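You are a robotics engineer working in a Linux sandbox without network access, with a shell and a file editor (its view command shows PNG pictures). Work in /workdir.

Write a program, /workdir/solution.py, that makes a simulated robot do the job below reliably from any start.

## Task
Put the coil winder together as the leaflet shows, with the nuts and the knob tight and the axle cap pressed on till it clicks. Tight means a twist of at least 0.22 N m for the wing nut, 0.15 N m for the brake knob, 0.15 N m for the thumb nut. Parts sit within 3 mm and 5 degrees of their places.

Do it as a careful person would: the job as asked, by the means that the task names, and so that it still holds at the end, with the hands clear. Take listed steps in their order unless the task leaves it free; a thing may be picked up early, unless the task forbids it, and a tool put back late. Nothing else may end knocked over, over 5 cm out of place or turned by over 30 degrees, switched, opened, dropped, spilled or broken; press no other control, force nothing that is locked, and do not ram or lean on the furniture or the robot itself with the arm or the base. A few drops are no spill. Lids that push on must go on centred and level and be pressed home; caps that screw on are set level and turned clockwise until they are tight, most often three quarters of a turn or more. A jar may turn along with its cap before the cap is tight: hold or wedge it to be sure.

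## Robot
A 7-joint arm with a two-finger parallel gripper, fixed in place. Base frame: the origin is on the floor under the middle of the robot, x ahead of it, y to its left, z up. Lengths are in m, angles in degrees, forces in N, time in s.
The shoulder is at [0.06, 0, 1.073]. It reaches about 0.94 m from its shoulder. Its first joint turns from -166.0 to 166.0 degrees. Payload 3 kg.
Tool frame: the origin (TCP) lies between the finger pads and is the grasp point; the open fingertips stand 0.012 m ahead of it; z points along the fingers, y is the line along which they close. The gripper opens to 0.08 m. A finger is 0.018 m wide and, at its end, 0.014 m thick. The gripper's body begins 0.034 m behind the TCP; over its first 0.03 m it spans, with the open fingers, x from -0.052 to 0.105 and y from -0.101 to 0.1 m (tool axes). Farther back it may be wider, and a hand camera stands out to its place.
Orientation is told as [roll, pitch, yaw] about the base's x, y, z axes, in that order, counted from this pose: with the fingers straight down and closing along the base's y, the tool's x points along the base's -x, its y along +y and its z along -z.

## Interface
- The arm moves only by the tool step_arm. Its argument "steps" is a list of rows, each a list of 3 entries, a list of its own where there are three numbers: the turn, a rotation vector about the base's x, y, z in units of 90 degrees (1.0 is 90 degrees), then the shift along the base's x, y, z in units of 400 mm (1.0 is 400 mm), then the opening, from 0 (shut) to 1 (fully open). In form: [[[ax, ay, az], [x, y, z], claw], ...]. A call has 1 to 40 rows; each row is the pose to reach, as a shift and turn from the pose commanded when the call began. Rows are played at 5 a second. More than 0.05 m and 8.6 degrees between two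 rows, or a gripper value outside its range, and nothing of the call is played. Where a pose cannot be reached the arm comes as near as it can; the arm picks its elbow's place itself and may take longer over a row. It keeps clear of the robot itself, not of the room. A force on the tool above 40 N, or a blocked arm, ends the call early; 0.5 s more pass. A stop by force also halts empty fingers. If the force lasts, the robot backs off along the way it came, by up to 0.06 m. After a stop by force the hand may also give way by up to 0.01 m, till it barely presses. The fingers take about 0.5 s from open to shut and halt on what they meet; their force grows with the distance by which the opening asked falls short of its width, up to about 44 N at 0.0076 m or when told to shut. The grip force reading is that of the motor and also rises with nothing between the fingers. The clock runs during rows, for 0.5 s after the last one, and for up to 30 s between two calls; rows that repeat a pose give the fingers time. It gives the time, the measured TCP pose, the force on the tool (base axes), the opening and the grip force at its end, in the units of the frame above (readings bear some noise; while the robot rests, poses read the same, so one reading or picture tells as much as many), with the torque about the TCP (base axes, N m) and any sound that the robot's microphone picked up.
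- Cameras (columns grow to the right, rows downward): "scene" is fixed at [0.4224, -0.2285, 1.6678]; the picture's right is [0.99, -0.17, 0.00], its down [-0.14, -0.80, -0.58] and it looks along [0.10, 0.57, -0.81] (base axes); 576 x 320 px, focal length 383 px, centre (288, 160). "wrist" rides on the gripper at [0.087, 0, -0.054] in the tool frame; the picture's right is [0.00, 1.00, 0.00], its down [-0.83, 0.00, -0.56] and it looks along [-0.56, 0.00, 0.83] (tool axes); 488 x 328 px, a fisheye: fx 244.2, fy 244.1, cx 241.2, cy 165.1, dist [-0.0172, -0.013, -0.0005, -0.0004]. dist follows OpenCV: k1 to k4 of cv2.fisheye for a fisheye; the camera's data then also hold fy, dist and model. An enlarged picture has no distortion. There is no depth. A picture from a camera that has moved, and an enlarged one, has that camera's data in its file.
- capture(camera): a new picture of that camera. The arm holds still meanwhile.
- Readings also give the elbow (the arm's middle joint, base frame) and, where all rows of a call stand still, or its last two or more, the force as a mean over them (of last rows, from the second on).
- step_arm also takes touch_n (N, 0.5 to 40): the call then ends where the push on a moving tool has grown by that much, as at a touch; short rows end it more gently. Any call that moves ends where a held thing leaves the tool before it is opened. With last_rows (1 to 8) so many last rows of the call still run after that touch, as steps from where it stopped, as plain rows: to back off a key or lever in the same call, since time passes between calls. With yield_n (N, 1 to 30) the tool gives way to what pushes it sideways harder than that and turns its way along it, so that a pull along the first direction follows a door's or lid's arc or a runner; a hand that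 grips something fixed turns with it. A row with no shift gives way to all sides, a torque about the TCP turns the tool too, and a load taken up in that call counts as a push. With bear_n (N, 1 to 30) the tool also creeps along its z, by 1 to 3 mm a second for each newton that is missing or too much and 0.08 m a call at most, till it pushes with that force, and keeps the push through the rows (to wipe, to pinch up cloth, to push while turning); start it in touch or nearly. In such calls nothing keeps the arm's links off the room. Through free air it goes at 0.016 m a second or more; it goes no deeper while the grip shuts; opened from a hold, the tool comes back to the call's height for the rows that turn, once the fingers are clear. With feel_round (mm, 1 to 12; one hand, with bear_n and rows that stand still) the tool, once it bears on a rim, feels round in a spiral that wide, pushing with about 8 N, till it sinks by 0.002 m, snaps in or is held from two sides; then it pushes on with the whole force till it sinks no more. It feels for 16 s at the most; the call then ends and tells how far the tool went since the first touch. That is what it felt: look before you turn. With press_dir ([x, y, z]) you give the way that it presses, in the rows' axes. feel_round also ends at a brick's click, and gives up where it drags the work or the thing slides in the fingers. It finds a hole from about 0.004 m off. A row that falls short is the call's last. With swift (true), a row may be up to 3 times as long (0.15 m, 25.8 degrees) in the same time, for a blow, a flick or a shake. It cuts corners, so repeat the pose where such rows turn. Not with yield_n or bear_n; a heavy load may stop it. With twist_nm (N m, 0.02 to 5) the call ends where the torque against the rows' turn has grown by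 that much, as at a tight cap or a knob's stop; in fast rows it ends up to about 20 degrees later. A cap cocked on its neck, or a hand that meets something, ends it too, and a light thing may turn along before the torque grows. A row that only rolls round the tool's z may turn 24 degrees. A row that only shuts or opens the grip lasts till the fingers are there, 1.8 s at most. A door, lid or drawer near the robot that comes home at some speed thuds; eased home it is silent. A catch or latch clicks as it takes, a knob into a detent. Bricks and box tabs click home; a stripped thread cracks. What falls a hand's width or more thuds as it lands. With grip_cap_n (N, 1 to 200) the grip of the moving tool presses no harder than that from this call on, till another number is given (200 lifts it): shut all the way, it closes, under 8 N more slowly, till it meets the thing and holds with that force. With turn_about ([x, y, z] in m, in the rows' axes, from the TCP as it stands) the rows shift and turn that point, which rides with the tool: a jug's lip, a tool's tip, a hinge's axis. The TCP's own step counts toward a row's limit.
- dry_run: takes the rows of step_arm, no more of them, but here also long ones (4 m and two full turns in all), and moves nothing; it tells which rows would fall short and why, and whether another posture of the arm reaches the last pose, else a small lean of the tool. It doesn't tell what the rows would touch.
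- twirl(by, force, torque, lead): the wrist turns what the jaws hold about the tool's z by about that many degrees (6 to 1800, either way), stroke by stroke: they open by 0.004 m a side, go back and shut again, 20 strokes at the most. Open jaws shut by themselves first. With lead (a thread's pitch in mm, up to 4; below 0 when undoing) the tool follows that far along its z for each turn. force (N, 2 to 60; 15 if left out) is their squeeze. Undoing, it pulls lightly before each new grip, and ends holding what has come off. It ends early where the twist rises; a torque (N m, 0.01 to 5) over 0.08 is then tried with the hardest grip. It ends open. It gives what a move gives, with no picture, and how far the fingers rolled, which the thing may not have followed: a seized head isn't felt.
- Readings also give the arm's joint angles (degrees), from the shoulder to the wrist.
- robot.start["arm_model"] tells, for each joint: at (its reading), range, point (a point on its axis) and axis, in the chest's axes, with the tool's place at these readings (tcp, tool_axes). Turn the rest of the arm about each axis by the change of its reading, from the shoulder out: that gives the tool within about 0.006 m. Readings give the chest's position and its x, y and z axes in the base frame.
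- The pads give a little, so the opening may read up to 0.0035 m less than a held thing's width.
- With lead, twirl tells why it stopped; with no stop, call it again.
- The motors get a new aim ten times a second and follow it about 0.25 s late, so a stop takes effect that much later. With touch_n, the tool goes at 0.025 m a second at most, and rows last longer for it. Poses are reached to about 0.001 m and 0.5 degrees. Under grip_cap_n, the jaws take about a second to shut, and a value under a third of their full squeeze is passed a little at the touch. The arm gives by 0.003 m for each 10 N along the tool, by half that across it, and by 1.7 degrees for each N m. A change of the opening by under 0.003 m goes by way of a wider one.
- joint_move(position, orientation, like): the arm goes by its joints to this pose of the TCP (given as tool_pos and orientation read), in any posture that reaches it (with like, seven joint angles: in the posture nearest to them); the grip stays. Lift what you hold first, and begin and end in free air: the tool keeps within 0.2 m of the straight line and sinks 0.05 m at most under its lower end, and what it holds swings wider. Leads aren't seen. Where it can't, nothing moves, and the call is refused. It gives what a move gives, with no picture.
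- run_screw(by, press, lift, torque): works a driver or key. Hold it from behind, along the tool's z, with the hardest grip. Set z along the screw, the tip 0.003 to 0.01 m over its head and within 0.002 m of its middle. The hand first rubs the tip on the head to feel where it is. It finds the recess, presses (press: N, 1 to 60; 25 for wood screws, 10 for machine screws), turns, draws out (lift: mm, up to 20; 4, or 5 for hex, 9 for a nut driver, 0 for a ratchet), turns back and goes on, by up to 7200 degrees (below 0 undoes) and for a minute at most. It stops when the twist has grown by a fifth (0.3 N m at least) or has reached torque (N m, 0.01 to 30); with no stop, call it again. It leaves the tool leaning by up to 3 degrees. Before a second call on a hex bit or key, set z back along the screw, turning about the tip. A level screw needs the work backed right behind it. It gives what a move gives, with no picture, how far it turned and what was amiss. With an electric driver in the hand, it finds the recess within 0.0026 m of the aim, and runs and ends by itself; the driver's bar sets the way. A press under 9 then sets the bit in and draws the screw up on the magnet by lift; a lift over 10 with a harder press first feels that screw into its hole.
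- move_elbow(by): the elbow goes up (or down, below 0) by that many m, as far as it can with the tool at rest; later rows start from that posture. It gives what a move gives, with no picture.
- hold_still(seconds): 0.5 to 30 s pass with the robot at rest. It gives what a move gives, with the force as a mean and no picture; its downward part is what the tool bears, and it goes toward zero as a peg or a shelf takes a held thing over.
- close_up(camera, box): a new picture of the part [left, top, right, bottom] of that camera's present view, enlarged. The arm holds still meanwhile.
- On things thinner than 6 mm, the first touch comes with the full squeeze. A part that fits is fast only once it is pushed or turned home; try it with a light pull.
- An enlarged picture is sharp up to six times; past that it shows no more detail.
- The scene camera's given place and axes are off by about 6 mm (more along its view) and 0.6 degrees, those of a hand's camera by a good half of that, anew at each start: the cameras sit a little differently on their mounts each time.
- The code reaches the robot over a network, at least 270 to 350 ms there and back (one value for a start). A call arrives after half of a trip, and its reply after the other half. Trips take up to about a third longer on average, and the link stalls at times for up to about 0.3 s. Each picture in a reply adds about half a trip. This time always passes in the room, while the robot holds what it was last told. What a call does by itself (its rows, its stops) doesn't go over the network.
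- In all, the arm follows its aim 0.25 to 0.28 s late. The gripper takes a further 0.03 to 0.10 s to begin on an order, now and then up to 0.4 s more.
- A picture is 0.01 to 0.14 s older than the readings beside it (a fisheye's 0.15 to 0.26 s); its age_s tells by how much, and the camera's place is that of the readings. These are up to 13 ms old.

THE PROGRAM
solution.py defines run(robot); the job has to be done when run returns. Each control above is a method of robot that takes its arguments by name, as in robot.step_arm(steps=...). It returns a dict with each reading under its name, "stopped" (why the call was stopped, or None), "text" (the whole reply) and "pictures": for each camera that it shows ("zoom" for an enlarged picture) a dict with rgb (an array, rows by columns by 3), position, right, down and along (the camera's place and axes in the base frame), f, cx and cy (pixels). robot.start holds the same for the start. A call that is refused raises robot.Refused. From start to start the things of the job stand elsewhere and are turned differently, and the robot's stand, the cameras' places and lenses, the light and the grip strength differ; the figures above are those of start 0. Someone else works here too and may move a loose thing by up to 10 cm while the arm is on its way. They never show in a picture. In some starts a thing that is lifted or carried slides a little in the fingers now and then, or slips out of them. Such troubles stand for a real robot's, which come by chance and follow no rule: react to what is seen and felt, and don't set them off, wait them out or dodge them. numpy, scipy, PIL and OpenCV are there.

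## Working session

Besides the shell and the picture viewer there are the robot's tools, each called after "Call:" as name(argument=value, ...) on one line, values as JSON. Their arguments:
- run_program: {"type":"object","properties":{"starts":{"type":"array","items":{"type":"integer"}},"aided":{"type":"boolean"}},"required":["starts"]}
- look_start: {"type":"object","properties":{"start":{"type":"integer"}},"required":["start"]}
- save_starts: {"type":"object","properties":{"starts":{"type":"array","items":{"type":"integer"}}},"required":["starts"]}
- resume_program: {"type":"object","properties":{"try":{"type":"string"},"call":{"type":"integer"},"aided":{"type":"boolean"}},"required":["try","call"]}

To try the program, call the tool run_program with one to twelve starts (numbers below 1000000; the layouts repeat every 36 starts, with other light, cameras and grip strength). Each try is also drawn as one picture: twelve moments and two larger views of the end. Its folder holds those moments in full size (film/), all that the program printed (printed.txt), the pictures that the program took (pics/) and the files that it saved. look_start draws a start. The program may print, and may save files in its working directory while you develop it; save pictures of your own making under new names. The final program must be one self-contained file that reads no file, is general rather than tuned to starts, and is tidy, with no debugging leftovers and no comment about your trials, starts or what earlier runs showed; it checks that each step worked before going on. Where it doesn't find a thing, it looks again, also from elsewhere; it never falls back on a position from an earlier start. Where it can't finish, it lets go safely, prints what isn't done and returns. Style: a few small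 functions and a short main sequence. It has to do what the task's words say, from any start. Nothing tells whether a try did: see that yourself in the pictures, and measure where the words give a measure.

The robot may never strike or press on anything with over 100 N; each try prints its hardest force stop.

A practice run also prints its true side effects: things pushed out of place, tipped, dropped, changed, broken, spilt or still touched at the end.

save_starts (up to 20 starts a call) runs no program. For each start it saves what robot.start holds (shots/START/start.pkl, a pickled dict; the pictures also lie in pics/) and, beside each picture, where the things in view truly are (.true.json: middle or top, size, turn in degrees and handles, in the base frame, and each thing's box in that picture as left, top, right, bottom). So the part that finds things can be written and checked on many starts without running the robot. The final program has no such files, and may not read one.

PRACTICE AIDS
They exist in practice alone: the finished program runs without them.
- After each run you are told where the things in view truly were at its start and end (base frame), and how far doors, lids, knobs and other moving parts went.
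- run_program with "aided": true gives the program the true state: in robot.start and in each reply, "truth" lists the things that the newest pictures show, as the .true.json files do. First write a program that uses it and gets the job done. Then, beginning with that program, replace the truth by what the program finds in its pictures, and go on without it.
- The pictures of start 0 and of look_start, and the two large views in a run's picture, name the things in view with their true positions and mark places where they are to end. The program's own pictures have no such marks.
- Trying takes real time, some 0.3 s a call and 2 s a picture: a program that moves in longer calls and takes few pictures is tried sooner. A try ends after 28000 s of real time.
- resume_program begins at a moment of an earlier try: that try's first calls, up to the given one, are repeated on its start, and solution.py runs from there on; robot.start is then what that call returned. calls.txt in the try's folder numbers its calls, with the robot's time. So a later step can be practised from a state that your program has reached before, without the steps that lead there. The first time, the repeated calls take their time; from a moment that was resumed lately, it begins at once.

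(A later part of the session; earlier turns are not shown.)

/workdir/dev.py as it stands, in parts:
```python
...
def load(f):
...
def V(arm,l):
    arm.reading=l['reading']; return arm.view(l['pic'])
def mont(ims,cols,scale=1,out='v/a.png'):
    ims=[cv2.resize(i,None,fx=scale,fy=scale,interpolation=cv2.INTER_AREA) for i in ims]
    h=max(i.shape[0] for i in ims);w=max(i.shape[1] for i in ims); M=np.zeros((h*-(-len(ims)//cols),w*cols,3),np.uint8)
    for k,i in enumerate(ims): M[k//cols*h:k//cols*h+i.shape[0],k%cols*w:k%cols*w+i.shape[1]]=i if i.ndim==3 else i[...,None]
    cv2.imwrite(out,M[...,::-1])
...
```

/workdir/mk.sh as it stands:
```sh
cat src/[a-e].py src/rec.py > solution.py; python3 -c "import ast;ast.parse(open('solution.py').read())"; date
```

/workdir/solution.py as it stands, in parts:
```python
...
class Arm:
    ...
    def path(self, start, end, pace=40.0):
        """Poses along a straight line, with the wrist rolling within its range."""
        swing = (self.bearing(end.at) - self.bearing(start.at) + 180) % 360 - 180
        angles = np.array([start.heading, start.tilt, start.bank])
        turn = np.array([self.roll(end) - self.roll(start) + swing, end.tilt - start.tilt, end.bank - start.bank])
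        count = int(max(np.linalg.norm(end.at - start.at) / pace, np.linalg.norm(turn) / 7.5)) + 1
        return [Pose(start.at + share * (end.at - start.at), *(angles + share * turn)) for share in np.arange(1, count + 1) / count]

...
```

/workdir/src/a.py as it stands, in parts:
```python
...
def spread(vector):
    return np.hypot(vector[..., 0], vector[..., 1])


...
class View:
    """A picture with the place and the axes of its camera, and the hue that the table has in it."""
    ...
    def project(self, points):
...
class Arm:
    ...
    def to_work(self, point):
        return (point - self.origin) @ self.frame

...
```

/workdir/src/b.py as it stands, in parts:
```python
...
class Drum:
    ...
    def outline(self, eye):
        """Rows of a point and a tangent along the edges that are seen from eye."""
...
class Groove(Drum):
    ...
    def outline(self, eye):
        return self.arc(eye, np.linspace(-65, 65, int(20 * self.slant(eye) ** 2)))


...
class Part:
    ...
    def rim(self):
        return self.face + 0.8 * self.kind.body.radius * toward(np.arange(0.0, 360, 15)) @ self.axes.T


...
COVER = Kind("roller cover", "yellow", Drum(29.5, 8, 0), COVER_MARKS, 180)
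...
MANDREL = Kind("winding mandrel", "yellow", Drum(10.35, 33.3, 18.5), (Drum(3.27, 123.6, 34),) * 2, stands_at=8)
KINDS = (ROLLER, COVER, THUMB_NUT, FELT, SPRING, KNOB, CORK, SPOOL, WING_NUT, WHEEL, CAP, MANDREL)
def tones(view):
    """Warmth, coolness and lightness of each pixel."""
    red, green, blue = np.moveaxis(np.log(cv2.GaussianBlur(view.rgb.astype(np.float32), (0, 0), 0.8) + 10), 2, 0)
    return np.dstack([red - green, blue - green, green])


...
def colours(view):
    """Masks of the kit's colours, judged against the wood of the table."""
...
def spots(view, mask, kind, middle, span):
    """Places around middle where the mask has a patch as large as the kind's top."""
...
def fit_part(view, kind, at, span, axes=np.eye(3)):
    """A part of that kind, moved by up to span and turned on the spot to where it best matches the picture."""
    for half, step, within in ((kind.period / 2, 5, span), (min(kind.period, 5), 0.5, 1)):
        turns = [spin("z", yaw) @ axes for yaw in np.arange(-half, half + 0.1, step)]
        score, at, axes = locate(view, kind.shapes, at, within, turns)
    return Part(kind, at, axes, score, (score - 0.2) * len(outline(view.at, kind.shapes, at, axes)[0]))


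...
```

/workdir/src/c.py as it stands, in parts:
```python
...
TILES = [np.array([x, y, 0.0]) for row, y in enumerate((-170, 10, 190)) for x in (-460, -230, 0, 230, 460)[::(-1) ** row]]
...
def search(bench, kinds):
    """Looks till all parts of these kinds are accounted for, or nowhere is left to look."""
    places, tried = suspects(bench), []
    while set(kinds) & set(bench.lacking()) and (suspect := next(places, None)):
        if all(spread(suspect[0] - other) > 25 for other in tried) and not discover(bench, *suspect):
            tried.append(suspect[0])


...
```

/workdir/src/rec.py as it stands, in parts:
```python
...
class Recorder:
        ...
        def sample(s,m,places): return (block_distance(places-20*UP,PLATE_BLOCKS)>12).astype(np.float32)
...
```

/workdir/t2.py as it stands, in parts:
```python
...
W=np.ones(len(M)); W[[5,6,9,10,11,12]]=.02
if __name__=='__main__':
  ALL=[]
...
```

View /workdir/v/a.png

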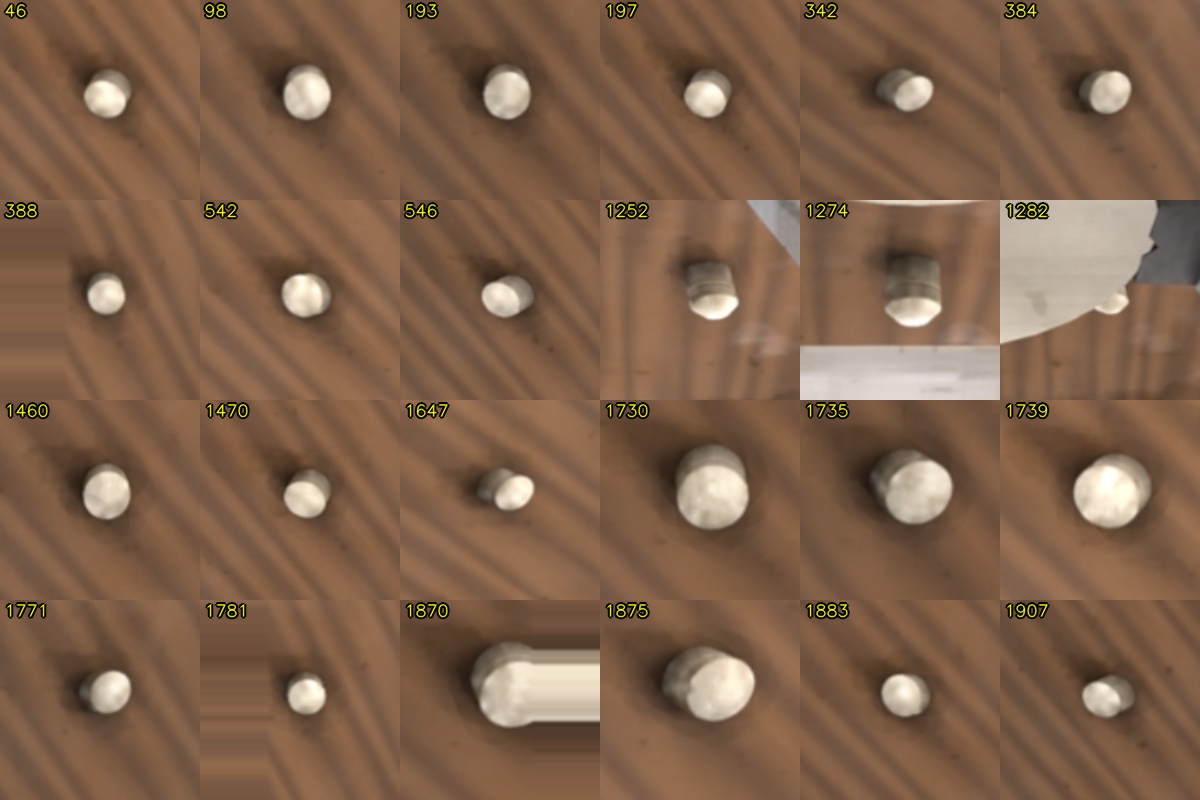

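```bash
cd /workdir && cat > t17.py <<'EOF'
import json,glob,sys,re
from dev import *
def view(f):
    j=json.load(open(f)); j['rgb']=np.ascontiguousarray(cv2.imread(f[:-4]+'png')[...,::-1])
    return View(j,1000*np.array(j['position']),np.array([j['right'],j['down'],j['along']]).T)
P=np.array([490,485,752.]); ims=[]
for n in ('046','098','1735'):
    v=view(f'runs/034_start21/pics/{n}_zoom.json'); t=tones(v); v.wood=np.median(t.reshape(-1,3),0); u=v.project(P).astype(int)
    w=np.median(t[max(u[1]-60,0):u[1]+60,max(u[0]-60,0):u[0]+60].reshape(-1,3),0); v.wood=w
    c=t[u[1]-4:u[1]+5,u[0]-4:u[0]+5].reshape(-1,3).mean(0); print(n,'wood',w,'cap',c,'rel',c-w,v.rgb[u[1],u[0]])
    m=colours(v); ims+=[v.rgb]+[(255*m[k]).astype(np.uint8) for k in ('white','tan','kit')]
mont(ims,4,.6)
EOF
python3 t17.py; ls data | head -30; ls shots | wc -l; ls runs | wc -l; ls runs/*/log.pkl | wc -l
```

```text
046 wood [ 0.3  -0.27  4.64] cap [ 0.08 -0.11  5.32] rel [-0.22  0.16  0.68] [230 214 192]
098 wood [ 0.29 -0.26  4.62] cap [ 0.06 -0.1   5.36] rel [-0.22  0.17  0.74] [214 200 180]
1735 wood [ 0.28 -0.26  4.54] cap [ 0.07 -0.09  5.28] rel [-0.22  0.17  0.74] [201 187 170]
bases.pkl
c1.pkl
c10.pkl
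c11.pkl
c13.pkl
c15.pkl
c19.pkl
c2.pkl
c4.pkl
c5.pkl
c9.pkl
col.npy
e1.pkl
e2.pkl
e3.pkl
e5.pkl
e6.pkl
e7.pkl
e8.pkl
fits.pkl
k1.pkl
k10.pkl
k11.pkl
k13.pkl
k15.pkl
k19.pkl
k2.pkl
k4.pkl
k5.pkl
k9.pkl
80
109
91
```

View /workdir/v/a.png

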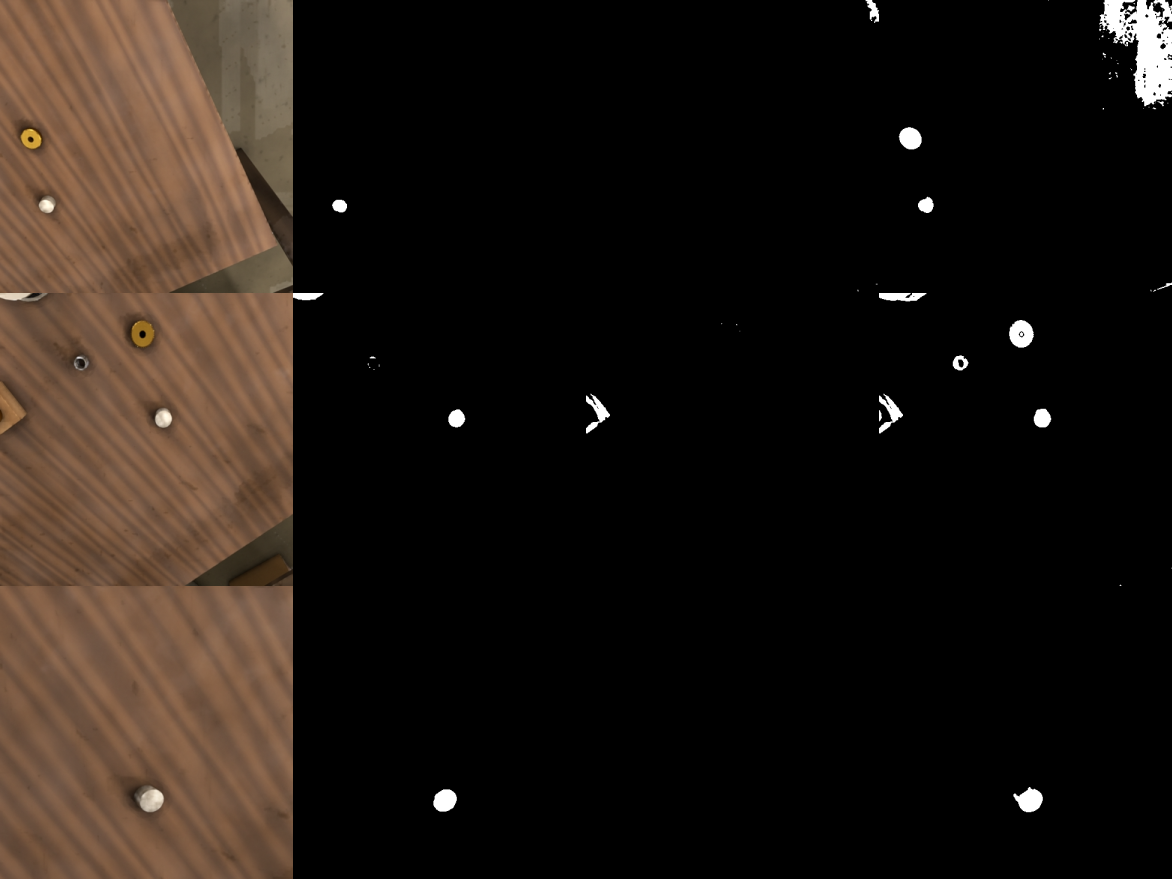

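```bash
cd /workdir && cat xp.py; cat xlib.py | head -90; cat notes.py lg.py
```

```text
# python3 xp.py START:op/KIND,op/KIND,do/7-10 ... : dev solution that upsets parts on purpose at these starts
import sys,os,pickle
os.system('sh mk.sh'); X={}
for a in sys.argv[1:]:
    s,k=a.split(':'); X[tuple(round(float(x),3) for x in pickle.load(open(f'shots/{s}/start.pkl','rb'))['pictures']['scene']['position'])]=(int(s),[x.split('/') for x in k.split(',')])
open('solution.py','a').write(f'\nXP={X!r}\n'+'''
_full=_job
def _job(robot):
    key=tuple(round(float(x),3) for x in robot.start['pictures']['scene']['position'])
    if key not in XP: return _full(robot)
    seed,ops=XP[key]; rng=np.random.default_rng(seed+len(ops)); arm=Arm(robot); bench=explore(arm)
    def get(step):
        for k in range(4):
            try: return fetch(bench,step)
            except Trouble as t: note('TROUBLE',str(t)); free_hand(bench)
        raise Trouble('not got')
    for op,name in ops:
        if _tm.time()-REC.t0>1700: break
        try:
            if op=='slack':
                globals()['SLACK']=float(name); note('TROUBLE slack',name); continue
            if op=='do':
                a,b=map(int,name.split('-'))
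                for step in STEPS[a:b+1]: carry_out(bench,step); note('DONE',step.kind.name)
                continue
            bench.used_spots.clear(); kind=globals()[name]; step=[s for s in STEPS if s.kind is kind][0]
            for p in [p for p in bench.fitted if p.kind is kind]: bench.fitted.remove(p); bench.loose.insert(0,p)
            if not get(step): arm.move(arm.aim.raised(70),8)
            if op=='flip':
                arm.held=arm.held.overturned(); put_down(bench); note('TROUBLE made flip',kind.name)
            else:
                h=arm.held; spot=np.array([rng.uniform(-200,200),rng.uniform(-110,50),0])
                if op=='lay': spot=next(bench.free_spots()).copy()
                spot[2]=ground(spot+grid(0,50,50,2),bench.blocks())[...,2].max()+kind.extent+rng.uniform(0,25)
                if op=='lay': spot[2]=3
                tilt=rng.uniform(12,20) if kind is MANDREL else 0 if op=='level' else rng.uniform(35,55)
                poses=[Pose(spot,a,tilt) for a in rng.uniform(0,360,7)]; poses=[replace(p,at=spot-p.axes@h.at) for p in poses]
                pose=next(good_poses(bench,poses,arm.opening+8,0)); arm.held=arm.held; bench.travel(pose.raised(10)); arm.feel(pose,3); let_go(arm,30)
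                note('TROUBLE made',kind.name,spot)
            snapshot(bench,[step])
            if kind is MANDREL: carry_out(bench,step); note('DONE',kind.name)
            else:
                lifted=get(step); note('GOT',kind.name); arm.move(arm.aim.raised(0 if lifted else 70),8); put_down(bench)
        except Exception as e:
            note('TROUBLE FAIL',name,_tb.format_exc()[-200:]); free_hand(bench)
''')
import numpy as np, pickle, time, cv2
from scipy.spatial.transform import Rotation as Rot
R0=np.diag([-1.,1.,-1.])
def rotz(d): return Rot.from_euler('z',d,degrees=True).as_matrix()
def ori2R(o): return Rot.from_euler('xyz',o,degrees=True).as_matrix()@R0
def R2ori(R): return Rot.from_matrix(R@R0).as_euler('xyz',degrees=True)
def toolR(yaw,pitch=0,roll=0): return ori2R([roll,pitch,yaw])
class Arm:
    def __init__(s,robot):
        s.r=robot; s.last=robot.start if 'tool_pos' in robot.start else robot.hold_still(seconds=.5); s.sync(); s.g=min(1,s.last['opening']/0.08); s.log=[]
    def sync(s):
        s.p=np.array(s.last['tool_pos']); s.R=ori2R(s.last['orientation'])
    def rows(s,way,step=0.04,ang=8):
        rows=[];p0,R0_,g0=s.p,s.R,s.g
        for p,R,g in way:
            p=np.array(p,float)
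            rv=Rot.from_matrix(R@R0_.T).as_rotvec()
            n=int(max(1,np.ceil(np.linalg.norm(p-p0)/step),np.ceil(np.degrees(np.linalg.norm(rv))/ang)))
            for i in range(1,n+1):
                Ri=Rot.from_rotvec(rv*i/n).as_matrix()@R0_
                rows.append((p0+(p-p0)*i/n,Ri,g))
            p0,R0_=p,R
        return rows
    def play(s,rows,**kw):
        for k in range(0,len(rows),40):
            ch=rows[k:k+40]
            st=[[list(Rot.from_matrix(R@s.R.T).as_rotvec()/(np.pi/2)),list((p-s.p)/0.4),float(g)] for p,R,g in ch]
            t=time.time()
            s.last=s.r.step_arm(steps=st,**kw)
            s.p,s.R,s.g=ch[-1]
            L=s.last
            if kw or L['stopped']: print(' t=%.0f'%L['time'],*kw.items(),'e',np.round((np.array(L['tool_pos'])-s.p)*1000,1),'z',round(L['tool_pos'][2]*1000-740,1),'F',L['contact_force'],'T',L['ft_torque'][2],'op',L['opening'],L['grip_force'],'q7',L['joint angles'][6],(L['stopped'] or '')[:60],[l for l in L['text'].split('\n') if 'sound' in l or 'reach' in l or 'hear' in l or 'click' in l])
            if L['stopped'] or any('out of reach' in k for k in L):
                s.sync(); break
        return s.last
    def go(s,p=None,R=None,g=None,step=0.04,hold=0,**kw):
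        p=s.p if p is None else p; R=s.R if R is None else R; g=s.g if g is None else g
        rows=s.rows([(p,R,g)],step)
        return s.play(rows+[rows[-1]]*hold,**kw)
    def shot(s,tag,box=None,cam='wrist'):
        r=s.r.capture(camera=cam) if box is None else s.r.close_up(camera=cam,box=[int(round(b)) for b in box])
        pic=r['pictures'][cam if box is None else 'zoom']
        s.log.append(dict(tag=tag,cam=cam,box=box,pic=pic,tool_pos=s.last['tool_pos'],orientation=s.last['orientation'],q=s.last['joint angles'],cmd=(s.p,s.R),truth=r.get('truth'),opening=s.last['opening']))
        return pic
    def zoom_at(s,tag,P,k):
        Rt=ori2R(s.last['orientation']); c=np.array(s.last['tool_pos'])+Rt@[0.087,0,-0.054]
        d=np.array([[0,1,0],[-.8258,0,-.564],[-.564,0,.8258]])@Rt.T@(np.array(P)-c)
        th=np.arctan2(np.hypot(d[0],d[1]),d[2]); thd=th*(1-.0172*th**2-.013*th**4)
        u,v=np.array([241.2,165.1])+244.2*thd*d[:2]/max(1e-9,np.hypot(d[0],d[1]))
        w,h=244/k,164/k
        u=np.clip(u,w,488-w);v=np.clip(v,h,328-h)
        return s.shot(tag,[u-w,v-h,u+w,v+h])
    def save(s,n='log.pkl'): pickle.dump(s.log,open(n,'wb'))
    def view(s,P,yaw,dist,pitch=0,off=0,**kw):
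        """camera looks at P from dist; off: degrees under the optical axis towards vertical"""
        R=toolR(yaw,pitch); a=np.radians(34.33-off)
        c=np.array(P)-dist*(R@[-np.sin(a),0,np.cos(a)])
        return s.go(c-R@[0.087,0,-0.054],R,**kw)
import pickle,sys,glob,re
pat=sys.argv[2] if len(sys.argv)>2 else '.'
for f in sorted(glob.glob(f'runs/{sys.argv[1]}/log.pkl')):
    print('==',f.split('/')[1],end=' ')
    for i,l in enumerate(pickle.load(open(f,'rb'))):
        for t,kw in l.get('notes',[]):
            if re.search(pat,t):
                for w in ('grooved ','steel ','brake ',' disc','wire ','hand ','axle ','winding ',' pad'): t=t.replace(w,'')
                print(('\n%d '%i if t.startswith(('hover','TROUBLE')) else '| ')+t,end=' ')
    print()
exec(open('dev.py').read())
f=sys.argv[1]; arm,L=load(f if f.endswith('pkl') else glob.glob(f'runs/*{f}/log.pkl')[0])
for l in L[int(sys.argv[2]):int(sys.argv[3])]:
    r=l['r']; kw={k:v for k,v in l['kw'].items() if k not in('steps','box','position','orientation','like','camera')}
    s=f"{l['i']} {'>'.join(x for x in l['stack'] if x not in('play','move','call'))[-34:]} {l['name'][:5]} {len(l['kw'].get('steps',[])) or ''} {' '.join(f'{k}={v}' for k,v in kw.items())}"
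    if 'tool_pos' in r:
        arm.reading=r; A=arm.axes
        s+=f" t{r['time']:.0f} {arm.at.round(1)} h{(direction(A[:,1])+90)%360:.0f}/{np.degrees(np.arcsin(A[2,0])):.0f} F{(np.array(r['contact_force'])@arm.frame).round().astype(int)} T{r['ft_torque'][2]} o{r['opening']*1000:.1f} q{r['joint angles'][2]:.0f},{r['joint angles'][3]:.0f},{r['joint angles'][6]:.0f} {(r['stopped'] or '')[:70]} {'REACH' if 'out of reach' in r['text'] else ''} {r.get('heard','')}"
    print(' '.join(s.split()))
```

```bash
cd /workdir && ls shots | tr '\n' ' '; python3 xp.py 21:slack/1 23:do/0-11
```

```text
0 1 10 108 109 11 110 111 112 113 114 115 116 117 118 119 12 120 121 122 123 124 125 126 127 13 14 15 16 17 18 19 2 3 36 37 38 39 4 40 41 42 43 44 45 46 47 48 49 5 50 51 52 53 54 55 6 7 72 73 74 75 76 77 78 79 8 80 81 82 83 84 85 86 87 88 89 9 90 91 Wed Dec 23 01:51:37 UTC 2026Traceback (most recent call last):
  File "/workdir/xp.py", line 5, in <module>
    s,k=a.split(':'); X[tuple(round(float(x),3) for x in pickle.load(open(f'shots/{s}/start.pkl','rb'))['pictures']['scene']['position'])]=(int(s),[x.split('/') for x in k.split(',')])
                                                                     ~~~~^^^^^^^^^^^^^^^^^^^^^^^^^^^^^
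FileNotFoundError: [Errno 2] No such file or directory: 'shots/21/start.pkl'
```

```bash
cd /workdir && python3 - <<'EOF'
s=open('xp.py').read()
s=s.replace("""pickle.load(open(f'shots/{s}/start.pkl','rb'))['pictures']['scene']['position'])]""","""pos(s))]""").replace("os.system('sh mk.sh')","""import glob,json
def pos(s):
    if os.path.exists(f'shots/{s}/start.pkl'): return pickle.load(open(f'shots/{s}/start.pkl','rb'))['pictures']['scene']['position']
    return json.load(open(glob.glob(f'runs/*_start{s}/pics/000_scene.json')[0]))['position']
os.system('sh mk.sh')""")
open('xp.py','w').write(s)
EOF
python3 xp.py 21:slack/1 23:do/0-11; grep ^XP solution.py; cat runs/034_start21/pics/000_scene.json runs/034_start23/pics/000_scene.json
```

```text
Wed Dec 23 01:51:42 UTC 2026
XP={(-0.137, 0.891, 1.7): (21, [['slack', '1']]), (-0.293, -0.271, 1.677): (23, [['do', '0-11']])}
{"position": [-0.1367, 0.8907, 1.7004], "right": [-0.7903, -0.6128, 0.0], "down": [-0.3882, 0.5007, -0.7737], "along": [0.4741, -0.6114, -0.6336], "f": 439.6, "cx": 288.0, "cy": 160.0, "age_s": 0.108}{"position": [-0.293, -0.2713, 1.6768], "right": [-0.1236, -0.9923, 0.0], "down": [-0.8132, 0.1013, -0.573], "along": [0.5686, -0.0708, -0.8195], "f": 321.2, "cx": 288.0, "cy": 160.0, "age_s": 0.104}
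```

Call:
run_program(starts=[21,23], aided=true)

```text
start 21: the program ran to its end; ended at 131 s after 103 calls; force stops 0; side effects: none; picture: runs/035_start21/film.png
truly, at the start (base frame, m): cork disc middle [0.549, -0.387, 0.744], turned 151.0 degrees; wire spool middle [0.49, 0.299, 0.765], turned -168.0 degrees; felt pad middle [0.311, 0.291, 0.744], turned 80.0 degrees; felt pad middle [0.321, -0.268, 0.744], turned 114.0 degrees; steel spring middle [0.512, 0.387, 0.75], turned -51.0 degrees; grooved roller middle [0.647, 0.241, 0.746], turned 83.0 degrees; grooved roller middle [0.345, -0.067, 0.746], turned -11.0 degrees; grooved roller middle [0.426, 0.082, 0.746], turned 101.0 degrees; grooved roller middle [0.438, 0.193, 0.746], turned 114.0 degrees; grooved roller middle [0.698, -0.175, 0.746], turned 81.0 degrees; roller cover middle [0.453, -0.325, 0.744], turned -17.0 degrees; hand wheel middle [0.412, -0.167, 0.762], turned -98.0 degrees; winding mandrel middle [0.612, 0.354, 0.81], turned -102.0 degrees; wing nut middle [0.316, 0.158, 0.75], turned 58.0 degrees; brake knob middle [0.757, 0.399, 0.746], turned 101.0 degrees; thumb nut middle [0.451, 0.412, 0.744], turned 91.0 degrees
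truly, at the end (base frame, m): cork disc middle [0.549, -0.387, 0.744], turned 151.0 degrees; wire spool middle [0.49, 0.299, 0.765], turned -168.0 degrees; felt pad middle [0.311, 0.291, 0.744], turned 80.0 degrees; felt pad middle [0.321, -0.268, 0.744], turned 114.0 degrees; steel spring middle [0.512, 0.387, 0.75], turned -51.0 degrees; grooved roller middle [0.647, 0.241, 0.746], turned 83.0 degrees; grooved roller middle [0.345, -0.067, 0.746], turned -11.0 degrees; grooved roller middle [0.426, 0.082, 0.746], turned 101.0 degrees; grooved roller middle [0.438, 0.193, 0.746], turned 114.0 degrees; grooved roller middle [0.698, -0.175, 0.746], turned 81.0 degrees; roller cover middle [0.453, -0.325, 0.744], turned -17.0 degrees; hand wheel middle [0.412, -0.167, 0.762], turned -98.0 degrees; winding mandrel middle [0.612, 0.354, 0.81], turned -102.0 degrees; wing nut middle [0.316, 0.158, 0.75], turned 58.0 degrees; brake knob middle [0.757, 0.399, 0.746], turned 101.0 degrees; thumb nut middle [0.451, 0.412, 0.744], turned 91.0 degrees
## calls 104 sim 130.7 real 133

start 23: the program ran to its end; ended at 1255 s after 1085 calls; force stops 0; side effects: none; picture: runs/035_start23/film.png
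truly, at the start (base frame, m): cork disc middle [0.243, -0.665, 0.744], turned -51.0 degrees; wire spool middle [0.533, -0.05, 0.765], turned -56.0 degrees; felt pad middle [0.333, -0.241, 0.744], turned -28.0 degrees; felt pad middle [0.101, -0.621, 0.744], turned 65.0 degrees; steel spring middle [0.537, -0.2, 0.75], turned 69.0 degrees; grooved roller middle [0.559, -0.314, 0.746], turned 87.0 degrees; grooved roller middle [0.213, -0.318, 0.746], turned 170.0 degrees; grooved roller middle [0.145, -0.368, 0.746], turned -139.0 degrees; grooved roller middle [0.182, -0.394, 0.746], turned -137.0 degrees; grooved roller middle [0.135, -0.51, 0.746], turned -56.0 degrees; roller cover middle [-0.067, -0.538, 0.744], turned 154.0 degrees; hand wheel middle [0.214, -0.565, 0.762], turned 79.0 degrees; winding mandrel middle [0.641, -0.287, 0.81], turned -141.0 degrees; wing nut middle [0.628, -0.041, 0.75], turned -127.0 degrees; brake knob middle [0.265, -0.165, 0.746], turned 60.0 degrees; thumb nut middle [0.472, -0.118, 0.744], turned -63.0 degrees
truly, at the end (base frame, m): cork disc middle [0.243, -0.665, 0.744], turned -51.0 degrees; wire spool middle [0.533, -0.05, 0.765], turned -56.0 degrees; felt pad middle [0.425, -0.323, 0.768], turned 2.0 degrees; steel spring middle [0.425, -0.323, 0.782], turned -131.0 degrees; grooved roller middle [0.343, -0.389, 0.762], turned 151.0 degrees; grooved roller middle [0.386, -0.347, 0.762], turned -166.0 degrees; roller cover middle [0.372, -0.375, 0.773], turned -135.0 degrees; hand wheel middle [0.214, -0.565, 0.762], turned 79.0 degrees; winding mandrel middle [0.641, -0.287, 0.81], turned -141.0 degrees; wing nut middle [0.628, -0.041, 0.75], turned -127.0 degrees; brake knob middle [0.266, -0.311, 0.746],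 turned 100.0 degrees; thumb nut middle [0.348, -0.351, 0.782], turned 151.0 degrees; thumb nut middle [0.396, -0.399, 0.782], turned -125.0 degrees; axle cap middle [0.408, -0.072, 0.747], turned -60.0 degrees; coil winder leaflet middle [0.529, -0.574, 0.873], turned -143.0 degrees; wooden block middle [0.641, -0.287, 0.753], turned -141.0 degrees
The thumb nut is tight at 0.25 N m.
The thumb nut is tight at 0.26 N m.
The brake knob: there is no room for the hand at its place.
The brake knob: there is no room for the hand at its place.
The brake knob: there is no room for the hand at its place.
The brake knob: there is no room for the hand at its place.
The brake knob: there is no room for the hand at its place.
The brake knob: there is no room for the hand at its place.
The brake knob: there is no room for the hand at its place.
The brake knob: there is no room for the hand at its place.
The brake knob: there is no room for the hand at its place.
## calls 1086 sim 1255.1 real 1522
```

```bash
cd /workdir && python3 notes.py '035_start21' 'survey|cal|stray'; python3 notes.py '035_start23' 'DRY|TROUBLE' | cut -c1-250 | head -20; python3 - <<'EOF'
exec(open('dev.py').read())
arm,L=load('runs/035_start23/log.pkl')
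last=None
for l in L:
    if 'joint angles' in l['r']:
        q=np.array(l['r']['joint angles'])
        if 440<l['i']<600 and (last is None or abs(q-last).max()>6): print(l['i'],l['name'][:5],l['stack'][-4:],q.round(),(l['r'].get('stopped') or '')[:50]); last=q
    if l['name']=='dry_run' and 'fall short' in l['r']['text'] and 440<l['i']<600: print(l['i'],l['r']['text'][:600])
EOF
```

```text
== 035_start21 | cal 83 0.09 0.51 | survey 18 
== 035_start23 | DRY no [-74.1 0.7 66.8] 458.53 0.0 140.0 
509 TROUBLE knob there is no room for the at its place [-180.4 -131. 40.8] | DRY no [-74. -0.1 66.5] 458.53 0.1 140.0 
539 TROUBLE knob there is no room for the at its place [-240. -110. 39.6] | DRY no [-73.9 -0.5 67.1] 458.53 0.2 140.01 
569 TROUBLE knob there is no room for the at its place [-260.9 -50.6 39.8] | DRY no [-73.9 -0.1 67.1] 458.53 0.2 140.01 
599 TROUBLE knob there is no room for the at its place [-310.8 -9.2 40.8] | DRY no [-73.9 -0.6 66.8] 458.53 0.3 140.01 
631 TROUBLE knob there is no room for the at its place [-341.2 49.6 41. ] | DRY no [-74. 0.1 67.2] 458.53 0.2 140.0 
663 TROUBLE knob there is no room for the at its place [ 90.4 -129.9 39.6] | DRY no [-74. -0.2 66.9] 458.53 0.2 140.0 
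692 TROUBLE knob there is no room for the at its place [ 150. -130.2 40.2] | DRY no [ 209.9 -129.8 14.9] 300 0.2 20.5 | DRY no [ 210. -129.8 14.9] 285 0.2 5.51 | DRY no [ 209.8 -129.8 14.9] 315 0.2 35.5 | DRY no [ 210. -129.8 14.9] 270 0.2 -9.48 | DR
1040 TROUBLE knob there is no room for the at its place [ 149.7 -129.8 40.4] | DRY no [-74. 0.4 67.2] 458.53 0.0 140.0 
1069 TROUBLE knob there is no room for the at its place [ 89.9 -130.9 39.3] 
1081 TROUBLE FAIL 0-11 ~~~~~~~~~^^^^^^^^^^^^ File "solution.py", line 1505, in carry_out raise Trouble(f"the {step.kind.name} could not be fitted") <run_path>.Trouble: the knob could not be fitted 
443 step_ ['approach', 'travel', 'move', 'play'] [-68.  10.  26. 140.  -8.  31. -30.] 
445 step_ ['approach', 'travel', 'move', 'play'] [-65.  17.  42. 134. -21.  35. -93.] 
451 step_ ['fetch', 'grip', 'feel', 'play'] [-54.  35.  27. 129. -40.  24. -80.] 
458 step_ ['set_on', 'travel', 'move', 'play'] [-65.  19.  41. 133. -22.  34. -92.] 
459 step_ ['set_on', 'travel', 'move', 'play'] [-49.  10.   7. 140.  -2.  30.  74.] 
463 step_ ['carry_out', 'set_on', 'feel', 'play'] [-51.  18.   8. 140.  -6.  23.  77.] 
473 step_ ['approach', 'travel', 'move', 'play'] [-79. -21.  52. 174.  36.  33. -18.] 
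478 step_ ['fetch', 'grip', 'feel', 'play'] [-159.  -22.  140.  165.   71.   18.  -44.] 
480 step_ ['carry_out', 'fetch', 'move', 'play'] [-142.  -17.  121.  168.   59.   20.  -35.] 
486 joint ['put_down', 'travel', 'anchor', 'swing'] [-135.  -19.  114.  168.   61.   23.  -36.] 
488 step_ ['put_down', 'travel', 'move', 'play'] [-136.  -31.  122.  149.   55.   35.  -33.] 
490 step_ ['fetch', 'put_down', 'feel', 'play'] [-142.  -36.  130.  146.   62.   34.  -38.] stopped in row 13: the force on the tool changed b
492 step_ ['fetch', 'put_down', 'let_go', 'play'] [-132.  -30.  118.  150.   52.   37.  -31.] 
495 step_ ['approach', 'travel', 'move', 'play'] [-119.  -24.  102.  152.   42.   40.  -24.] 
499 step_ ['approach', 'travel', 'move', 'play'] [-113.  -21.   99.  156.   48.   28.  -22.] 
503 step_ ['fetch', 'grip', 'feel', 'play'] [-141.  -36.  132.  148.   77.   26.  -44.] 
507 step_ ['carry_out', 'fetch', 'move', 'play'] [-135.  -31.  125.  151.   70.   27.  -38.] 
508 would fall short: row 6 (row 6: joint 1, 7 at its end (1 is at the shoulder); short by 0.047 m and 0.0 degrees; another posture of the arm reaches the last pose)
509 would fall short: row 8 (row 8: joint 1, 7 at its end (1 is at the shoulder); short by 0.048 m and 0.0 degrees; another posture of the arm reaches the last pose)
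513 step_ ['put_down', 'travel', 'move', 'play'] [-127.  -27.  116.  154.   62.   28.  -32.] 
517 step_ ['put_down', 'travel', 'move', 'play'] [-131.  -28.  123.  147.   55.   29.  -72.] 
518 step_ ['travel', 'descend', 'feel', 'play'] [-136.  -32.  129.  145.   62.   28.  -76.] 
520 step_ ['free_hand', 'put_down', 'feel', 'play'] [-139.  -37.  134.  142.   70.   28.  -82.] stopped in row 14: the force on the tool changed b
522 step_ ['free_hand', 'put_down', 'let_go', 'play'] [-131.  -31.  124.  146.   60.   30.  -75.] 
525 step_ ['approach', 'travel', 'move', 'play'] [-120.  -25.  110.  148.   48.   32.  -66.] 
533 step_ ['fetch', 'grip', 'feel', 'play'] [-139.  -37.  134.  142.   70.   28.  -82.] 
537 step_ ['carry_out', 'fetch', 'move', 'play'] [-136.  -33.  129.  144.   64.   28.  -77.] 
538 would fall short: row 5 (row 5: joint 1, 7 at its end (1 is at the shoulder); short by 0.048 m and 0.0 degrees; another posture of the arm reaches the last pose)
539 would fall short: row 7 (row 7: joint 1, 7 at its end (1 is at the shoulder); short by 0.048 m and 0.0 degrees; another posture of the arm reaches the last pose)
543 step_ ['put_down', 'travel', 'move', 'play'] [-121.  -26.  112.  148.   50.   32.  -67.] 
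547 step_ ['put_down', 'travel', 'move', 'play'] [-137.  -29.  123.  137.   45.   35.  -95.] 
548 step_ ['travel', 'descend', 'feel', 'play'] [-143.  -38.  131.  134.   58.   33. -103.] 
550 step_ ['free_hand', 'put_down', 'feel', 'play'] [-142.  -45.  131.  131.   67.   35. -108.] stopped in row 12: the force on the tool changed b
552 step_ ['free_hand', 'put_down', 'let_go', 'play'] [-136.  -40.  124.  134.   61.   38. -104.] 
555 step_ ['approach', 'travel', 'move', 'play'] [-130.  -36.  115.  136.   54.   41. -100.] 
563 step_ ['fetch', 'grip', 'feel', 'play'] [-141.  -46.  130.  131.   68.   37. -109.] 
568 would fall short: row 4 (row 4: joint 1, 7 at its end (1 is at the shoulder); short by 0.046 m and 0.0 degrees; another posture of the arm reaches the last pose)
569 would fall short: row 6 (row 6: joint 1, 7 at its end (1 is at the shoulder); short by 0.046 m and 0.0 degrees; another posture of the arm reaches the last pose)
573 step_ ['put_down', 'travel', 'move', 'play'] [-129.  -38.  115.  136.   56.   42. -102.] 
577 step_ ['put_down', 'travel', 'move', 'play'] [-136.  -41.  121.  124.   52.   45. -125.] 
578 step_ ['travel', 'descend', 'feel', 'play'] [-142.  -47.  129.  122.   59.   41. -129.] 
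585 step_ ['approach', 'travel', 'move', 'play'] [-136.  -41.  120.  125.   52.   45. -125.] 
587 joint ['approach', 'travel', 'anchor', 'swing'] [-131.  -47.  115.  124.   59.   50. -129.] 
589 step_ ['approach', 'travel', 'move', 'play'] [-131.  -48.  114.  124.   60.   51. -139.] 
593 step_ ['fetch', 'grip', 'feel', 'play'] [-139.  -56.  126.  120.   70.   45. -144.] 
598 would fall short: row 3 (row 3: joint 1, 7 at its end (1 is at the shoulder); short by 0.048 m and 0.0 degrees; another posture of the arm reaches the last pose)
599 would fall short: row 5 (row 5: joint 1, 7 at its end (1 is at the shoulder); short by 0.048 m and 0.0 degrees; another posture of the arm reaches the last pose)
```

```bash
cd /workdir && python3 - <<'EOF'
import pickle,glob,numpy as np
for f in sorted(glob.glob('runs/0[23]*/log.pkl')):
    L=pickle.load(open(f,'rb')); runs=[]; cur=None
    for i,l in enumerate(L):
        if 'joint angles' not in l['r']: continue
        q=np.array(l['r']['joint angles']); w=abs(q[[2,4]]).max()>90
        if w:
            if cur is None: cur=[i,i,0,set(),l['stack'][-4:-1],q.round().astype(int).tolist()]; runs.append(cur)
            cur[1]=i; cur[2]=max(cur[2],int(abs(q[2]))); cur[3]|=set(l['stack'])&{'set_on','screw_down','glance','unwind'}
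        else: cur=None
    if runs: print(f[5:-8],*[f"\n   {r[0]}-{r[1]} {r[2]} {r[3] or ''} {'>'.join(r[4])} {r[5]}" for r in runs if r[1]-r[0]>3][:5],len(runs))
EOF
```

```text
021_start11 
   189-224 122 {'glance'} put_down>travel>move [-110, 46, 64, 147, -158, 44, -57] 1
021_start2 1
021_start6 
   142-176 130 {'glance'} put_down>travel>move [38, 28, 19, 135, -124, -2, 93] 1
021_start8 
   267-272 78  travel>move [-28, 35, 78, 154, -164, 33, -50] 
   275-279 74  travel>descend>feel [-27, 81, 72, 139, -93, 57, -16] 
   442-468 128 {'glance'} glance>travel>move [154, 47, -124, 150, 43, 47, -6] 3
023_start0 1
023_start12 
   257-275 137  travel>descend>move [-28, -10, 101, 156, 25, 25, 5] 
   398-402 36  travel>move [19, 14, 37, 132, -148, 10, -38] 4
023_start14 
   980-991 76  put_down>travel>move [115, 34, -63, 155, 135, 29, -114] 
   1024-1035 74  put_down>travel>move [114, 32, -62, 155, 136, 28, -116] 
   1040-1066 127 {'glance'} get>free_hand>let_go [137, 30, -92, 156, 54, 38, -22] 
   1068-1074 78  fetch>grip>feel [131, 79, -73, 150, 99, 72, -57] 
   1101-1115 124  travel>descend>move [123, -26, -97, 156, -54, 32, -42] 5
023_start2 
   433-441 8 {'glance'} put_down>travel>move [27, 25, 8, 139, -140, 42, -17] 1
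023_start3 
   181-186 47  travel>descend>move [-22, 15, 47, 147, -100, 38, -41] 
   300-323 107 {'set_on', 'glance'} set_on>travel>move [127, 78, -74, 140, 154, 36, -76] 
   390-395 29  travel>descend>move [-4, 12, 29, 147, -98, 34, -41] 
   462-485 107 {'set_on', 'glance'} set_on>travel>move [127, 78, -74, 140, 153, 37, -76] 
   552-561 54 {'set_on'} travel>descend>move [-38, 14, 53, 150, -127, 27, -42] 6
023_start7 
   153-158 19  put_down>travel>move [41, 9, 17, 151, -124, 17, -37] 
   184-190 20  put_down>travel>move [49, 8, 21, 160, -137, 46, -13] 2
027_start1 
   708-720 11 {'set_on'} set_on>travel>move [17, 15, 12, 137, 124, 34, -155] 1
027_start2 
   173-179 41  put_down>travel>move [73, 35, 41, 124, -91, 73, -34] 
   454-463 111 {'glance'} glance>travel>move [158, 42, -102, 152, 4, -3, 49] 
   692-699 21 {'set_on'} travel>descend>feel [58, 16, -21, 135, 92, 55, -143] 
   801-810 110 {'glance'} glance>travel>move [158, 42, -102, 152, 4, -2, 50] 
   908-917 110 {'glance'} glance>travel>move [159, 41, -107, 152, -20, -2, 69] 7
027_start36 
   606-617 53 {'set_on'} set_on>travel>move [86, 39, -52, 126, 140, 44, -130] 2
027_start4 
   214-229 6 {'set_on'} set_on>travel>move [-2, 10, -5, 143, 151, 31, -163] 
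   274-291 83 {'set_on'} set_on>travel>move [91, 73, -76, 146, 155, 40, -84] 
   304-344 125 {'glance'} travel>move [95, 17, -99, 140, 29, 57, 18] 
   357-369 73 {'set_on'} set_on>travel>move [89, 73, -73, 145, 158, 40, -87] 4
027_start73 
   319-326 17  travel>descend>move [87, 13, 5, 143, 114, -5, -107] 
   620-647 129 {'glance'} glance>travel>move [123, 24, -99, 129, -27, 77, -59] 3
027_start82 
   381-410 71 {'set_on'} set_on>travel>move [8, 18, -64, 150, 142, 44, -147] 
   500-515 68 {'set_on', 'glance'} set_on>travel>move [4, 20, -61, 149, 142, 46, -147] 
   692-814 97 {'glance'} glance>travel>move [-153, 23, 76, 132, -119, -33, 62] 4
028_start1 
   288-323 125 {'glance'} glance>travel>move [-31, 30, 126, 137, -27, 64, 86] 
   337-372 119 {'glance'} glance>travel>move [-5, 51, 106, 125, -50, 79, 96] 
   635-680 138  travel>descend>move [145, -20, -130, 161, -2, -18, -33] 
   715-741 118 {'glance'} glance>travel>move [137, 77, -102, 158, 41, 35, -138] 6
028_start36 1
033_start12 1
033_start16 
   342-351 9  put_down>travel>move [-5, 28, 6, 126, -104, 10, -64] 1
033_start82 
   325-334 111  stand_in>hang>move [40, 33, -96, 131, 25, 58, 83] 4
035_start23 
   478-639 139  fetch>grip>feel [-159, -22, 140, 165, 71, 18, -44] 
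   642-1083 112  travel>descend>move [-153, -67, 106, 150, 92, 62, -121] 2
```

```bash
cd /workdir && cat > t18.py <<'EOF'
import json,glob,sys,re
from dev import *
import dev
arm,L=load('runs/035_start21/log.pkl')
S=[l for l in L if 'pic' in l and 'survey' in l['stack']]
cap=arm.to_work(np.array([490,485,740.])); print(cap)
old=sorted(glob.glob('runs/034_start21/pics/*_zoom.json'),key=lambda f:int(re.search(r'(\d+)_zoom',f)[1]))[9:24]
for t,l,f in zip(TILES,S,old):
    if spread(t-cap)>260: continue
    j=json.load(open(f)); j['rgb']=np.ascontiguousarray(cv2.imread(f[:-4]+'png')[...,::-1])
    print(t,f,np.array(j['position'])-l['pic']['position'],j['f'],l['pic']['f'])
    for name,pic in (('new',l['pic']),('old',j)):
        v=V(arm,l); v=View(pic,v.at,v.axes,v.wood); m=colours(v)
        G=[fit_part(v,k,at,7) for k in KINDS for at in spots(v,m[k.colour],k,t,220) if spread(at-cap)<25]
        print(name,[(g.kind.name,round(g.score,2),round(g.evidence,1)) for g in G])
EOF
python3 t18.py
```

```text
[-436.94  -38.15    0.  ]
[-460. -170.    0.] runs/034_start21/pics/046_zoom.json [ 0. -0. -0.] 556.4 552.5
new [('grooved roller', np.float64(0.3), np.float64(7.6)), ('steel spring', np.float64(0.3), np.float64(11.0)), ('brake knob', np.float64(0.22), np.float64(1.3)), ('wing nut', np.float64(0.4), np.float64(23.1)), ('axle cap', np.float64(0.71), np.float64(27.4))]
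old [('grooved roller', np.float64(0.3), np.float64(7.4)), ('steel spring', np.float64(0.28), np.float64(8.9)), ('brake knob', np.float64(0.23), np.float64(2.4)), ('wing nut', np.float64(0.44), np.float64(28.2)), ('axle cap', np.float64(0.68), np.float64(25.9))]
[-230. -170.    0.] runs/034_start21/pics/056_zoom.json [ 0. -0.  0.] 526.5 531.3
new []
old []
[-230.   10.    0.] runs/034_start21/pics/093_zoom.json [0. 0. 0.] 555.3 551.8
new []
old []
[-460.   10.    0.] runs/034_start21/pics/098_zoom.json [-0.  0. -0.] 550.4 551.8
new [('grooved roller', np.float64(0.31), np.float64(7.4)), ('steel spring', np.float64(0.34), np.float64(14.1)), ('brake knob', np.float64(0.28), np.float64(6.1)), ('wing nut', np.float64(0.28), np.float64(8.9)), ('axle cap', np.float64(0.73), np.float64(24.6))]
old [('grooved roller', np.float64(0.32), np.float64(8.5)), ('steel spring', np.float64(0.28), np.float64(8.2)), ('brake knob', np.float64(0.29), np.float64(6.3)), ('wing nut', np.float64(0.26), np.float64(7.0)), ('axle cap', np.float64(0.74), np.float64(24.6))]
[-460.  190.    0.] runs/034_start21/pics/103_zoom.json [ 0. -0.  0.] 582.4 580.9
new []
old []
```

```bash
cd /workdir && cat > t19.py <<'EOF'
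from dev import *
from multiprocessing import Pool
cv2.setNumThreads(1)
def job(f):
    try:
        arm,L=load(f)
        S=[l for l in L if 'pic' in l and l['stack'][-3:]==['survey','glance','look']][:15]
        if len(S)<15 or not S[0]['r'].get('truth'): return f,None
        T={}
        for l in [L[0]]+S:
            for t in l['r']['truth']:
                if 'middle' in t: T[t['name'],tuple(np.round(t['middle'],2))]=arm.to_work(1000*np.array(t['middle']))
        out=[]
        for n,(t,l) in enumerate(zip(TILES,S)):
            v=V(arm,l); m=colours(v)
            for k in KINDS:
                for at in [a for a in spots(v,m[k.colour],k,t,220) if min(spread(a-p) for (nm,_),p in T.items() if nm in [k.name for k in KINDS])<45]:
                    g=fit_part(v,k,at,{COVER:20,MANDREL:12}.get(k,7))
                    (nm,_),p=min(T.items(),key=lambda x:spread(x[1]-g.at))
                    out.append((n,k.name,float(g.score),len(outline(v.at,k.shapes,g.at,g.axes)[0]),nm,tuple(p.round()[:2]),float(spread(p-g.at)),float(v.sample(m[k.colour],g.rim()[None]).mean())))
        return f,out
    except Exception as e: return f,repr(e)
if __name__=='__main__':
    F={f.split('_start')[1]:f for f in sorted(glob.glob('runs/0[123]*/log.pkl')) if f>'runs/016'}
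    print(len(F)); R=Pool(2).map(job,list(F.values()),1); pickle.dump(R,open('data/guesses.pkl','wb'))
    print([(f[5:-8],len(o) if isinstance(o,list) else o) for f,o in R])
EOF
python3 -c "
import pickle;L=pickle.load(open('runs/035_start21/log.pkl','rb'));print(L[0]['r']['truth'][:2])"; time python3 t19.py
```

```text
[{'name': 'cork disc', 'centre': [0.549, -0.387, 0.744], 'size': [0.048, 0.048, 0.008], 'yaw': 151.0, 'tilt': 0, 'foot_top_z': [0.74, 0.748]}, {'name': 'wire spool', 'centre': [0.49, 0.299, 0.765], 'size': [0.058, 0.058, 0.05], 'yaw': -168.0, 'tilt': 0, 'foot_top_z': [0.74, 0.79]}]
28
[('023_start0', "ValueError('min() iterable argument is empty')"), ('028_start1', "ValueError('min() iterable argument is empty')"), ('033_start10', "ValueError('min() iterable argument is empty')"), ('017_start15', None), ('033_start2', "ValueError('min() iterable argument is empty')"), ('021_start13', "ValueError('min() iterable argument is empty')"), ('023_start3', "ValueError('min() iterable argument is empty')"), ('033_start4', "ValueError('min() iterable argument is empty')"), ('028_start5', "ValueError('min() iterable argument is empty')"), ('023_start7', "ValueError('min() iterable argument is empty')"), ('033_start11', "ValueError('min() iterable argument is empty')"), ('028_start6', "ValueError('min() iterable argument is empty')"), ('028_start8', "ValueError('min() iterable argument is empty')"), ('028_start9', "ValueError('min() iterable argument is empty')"), ('033_start12', "ValueError('min() iterable argument is empty')"), ('032_start14', "KeyError('wrist')"), ('028_start36', "ValueError('min() iterable argument is empty')"), ('028_start44', "ValueError('min() iterable argument is empty')"), ('027_start73', "ValueError('min() iterable argument is empty')"),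 ('033_start82', "ValueError('min() iterable argument is empty')"), ('033_start16', "ValueError('min() iterable argument is empty')"), ('033_start17', "ValueError('min() iterable argument is empty')"), ('033_start18', "ValueError('min() iterable argument is empty')"), ('033_start19', "ValueError('min() iterable argument is empty')"), ('033_start39', "ValueError('min() iterable argument is empty')"), ('033_start51', "ValueError('min() iterable argument is empty')"), ('035_start21', "ValueError('min() iterable argument is empty')"), ('035_start23', "ValueError('min() iterable argument is empty')")]
real	0m5.130s
user	0m8.686s
sys	0m0.803s
```

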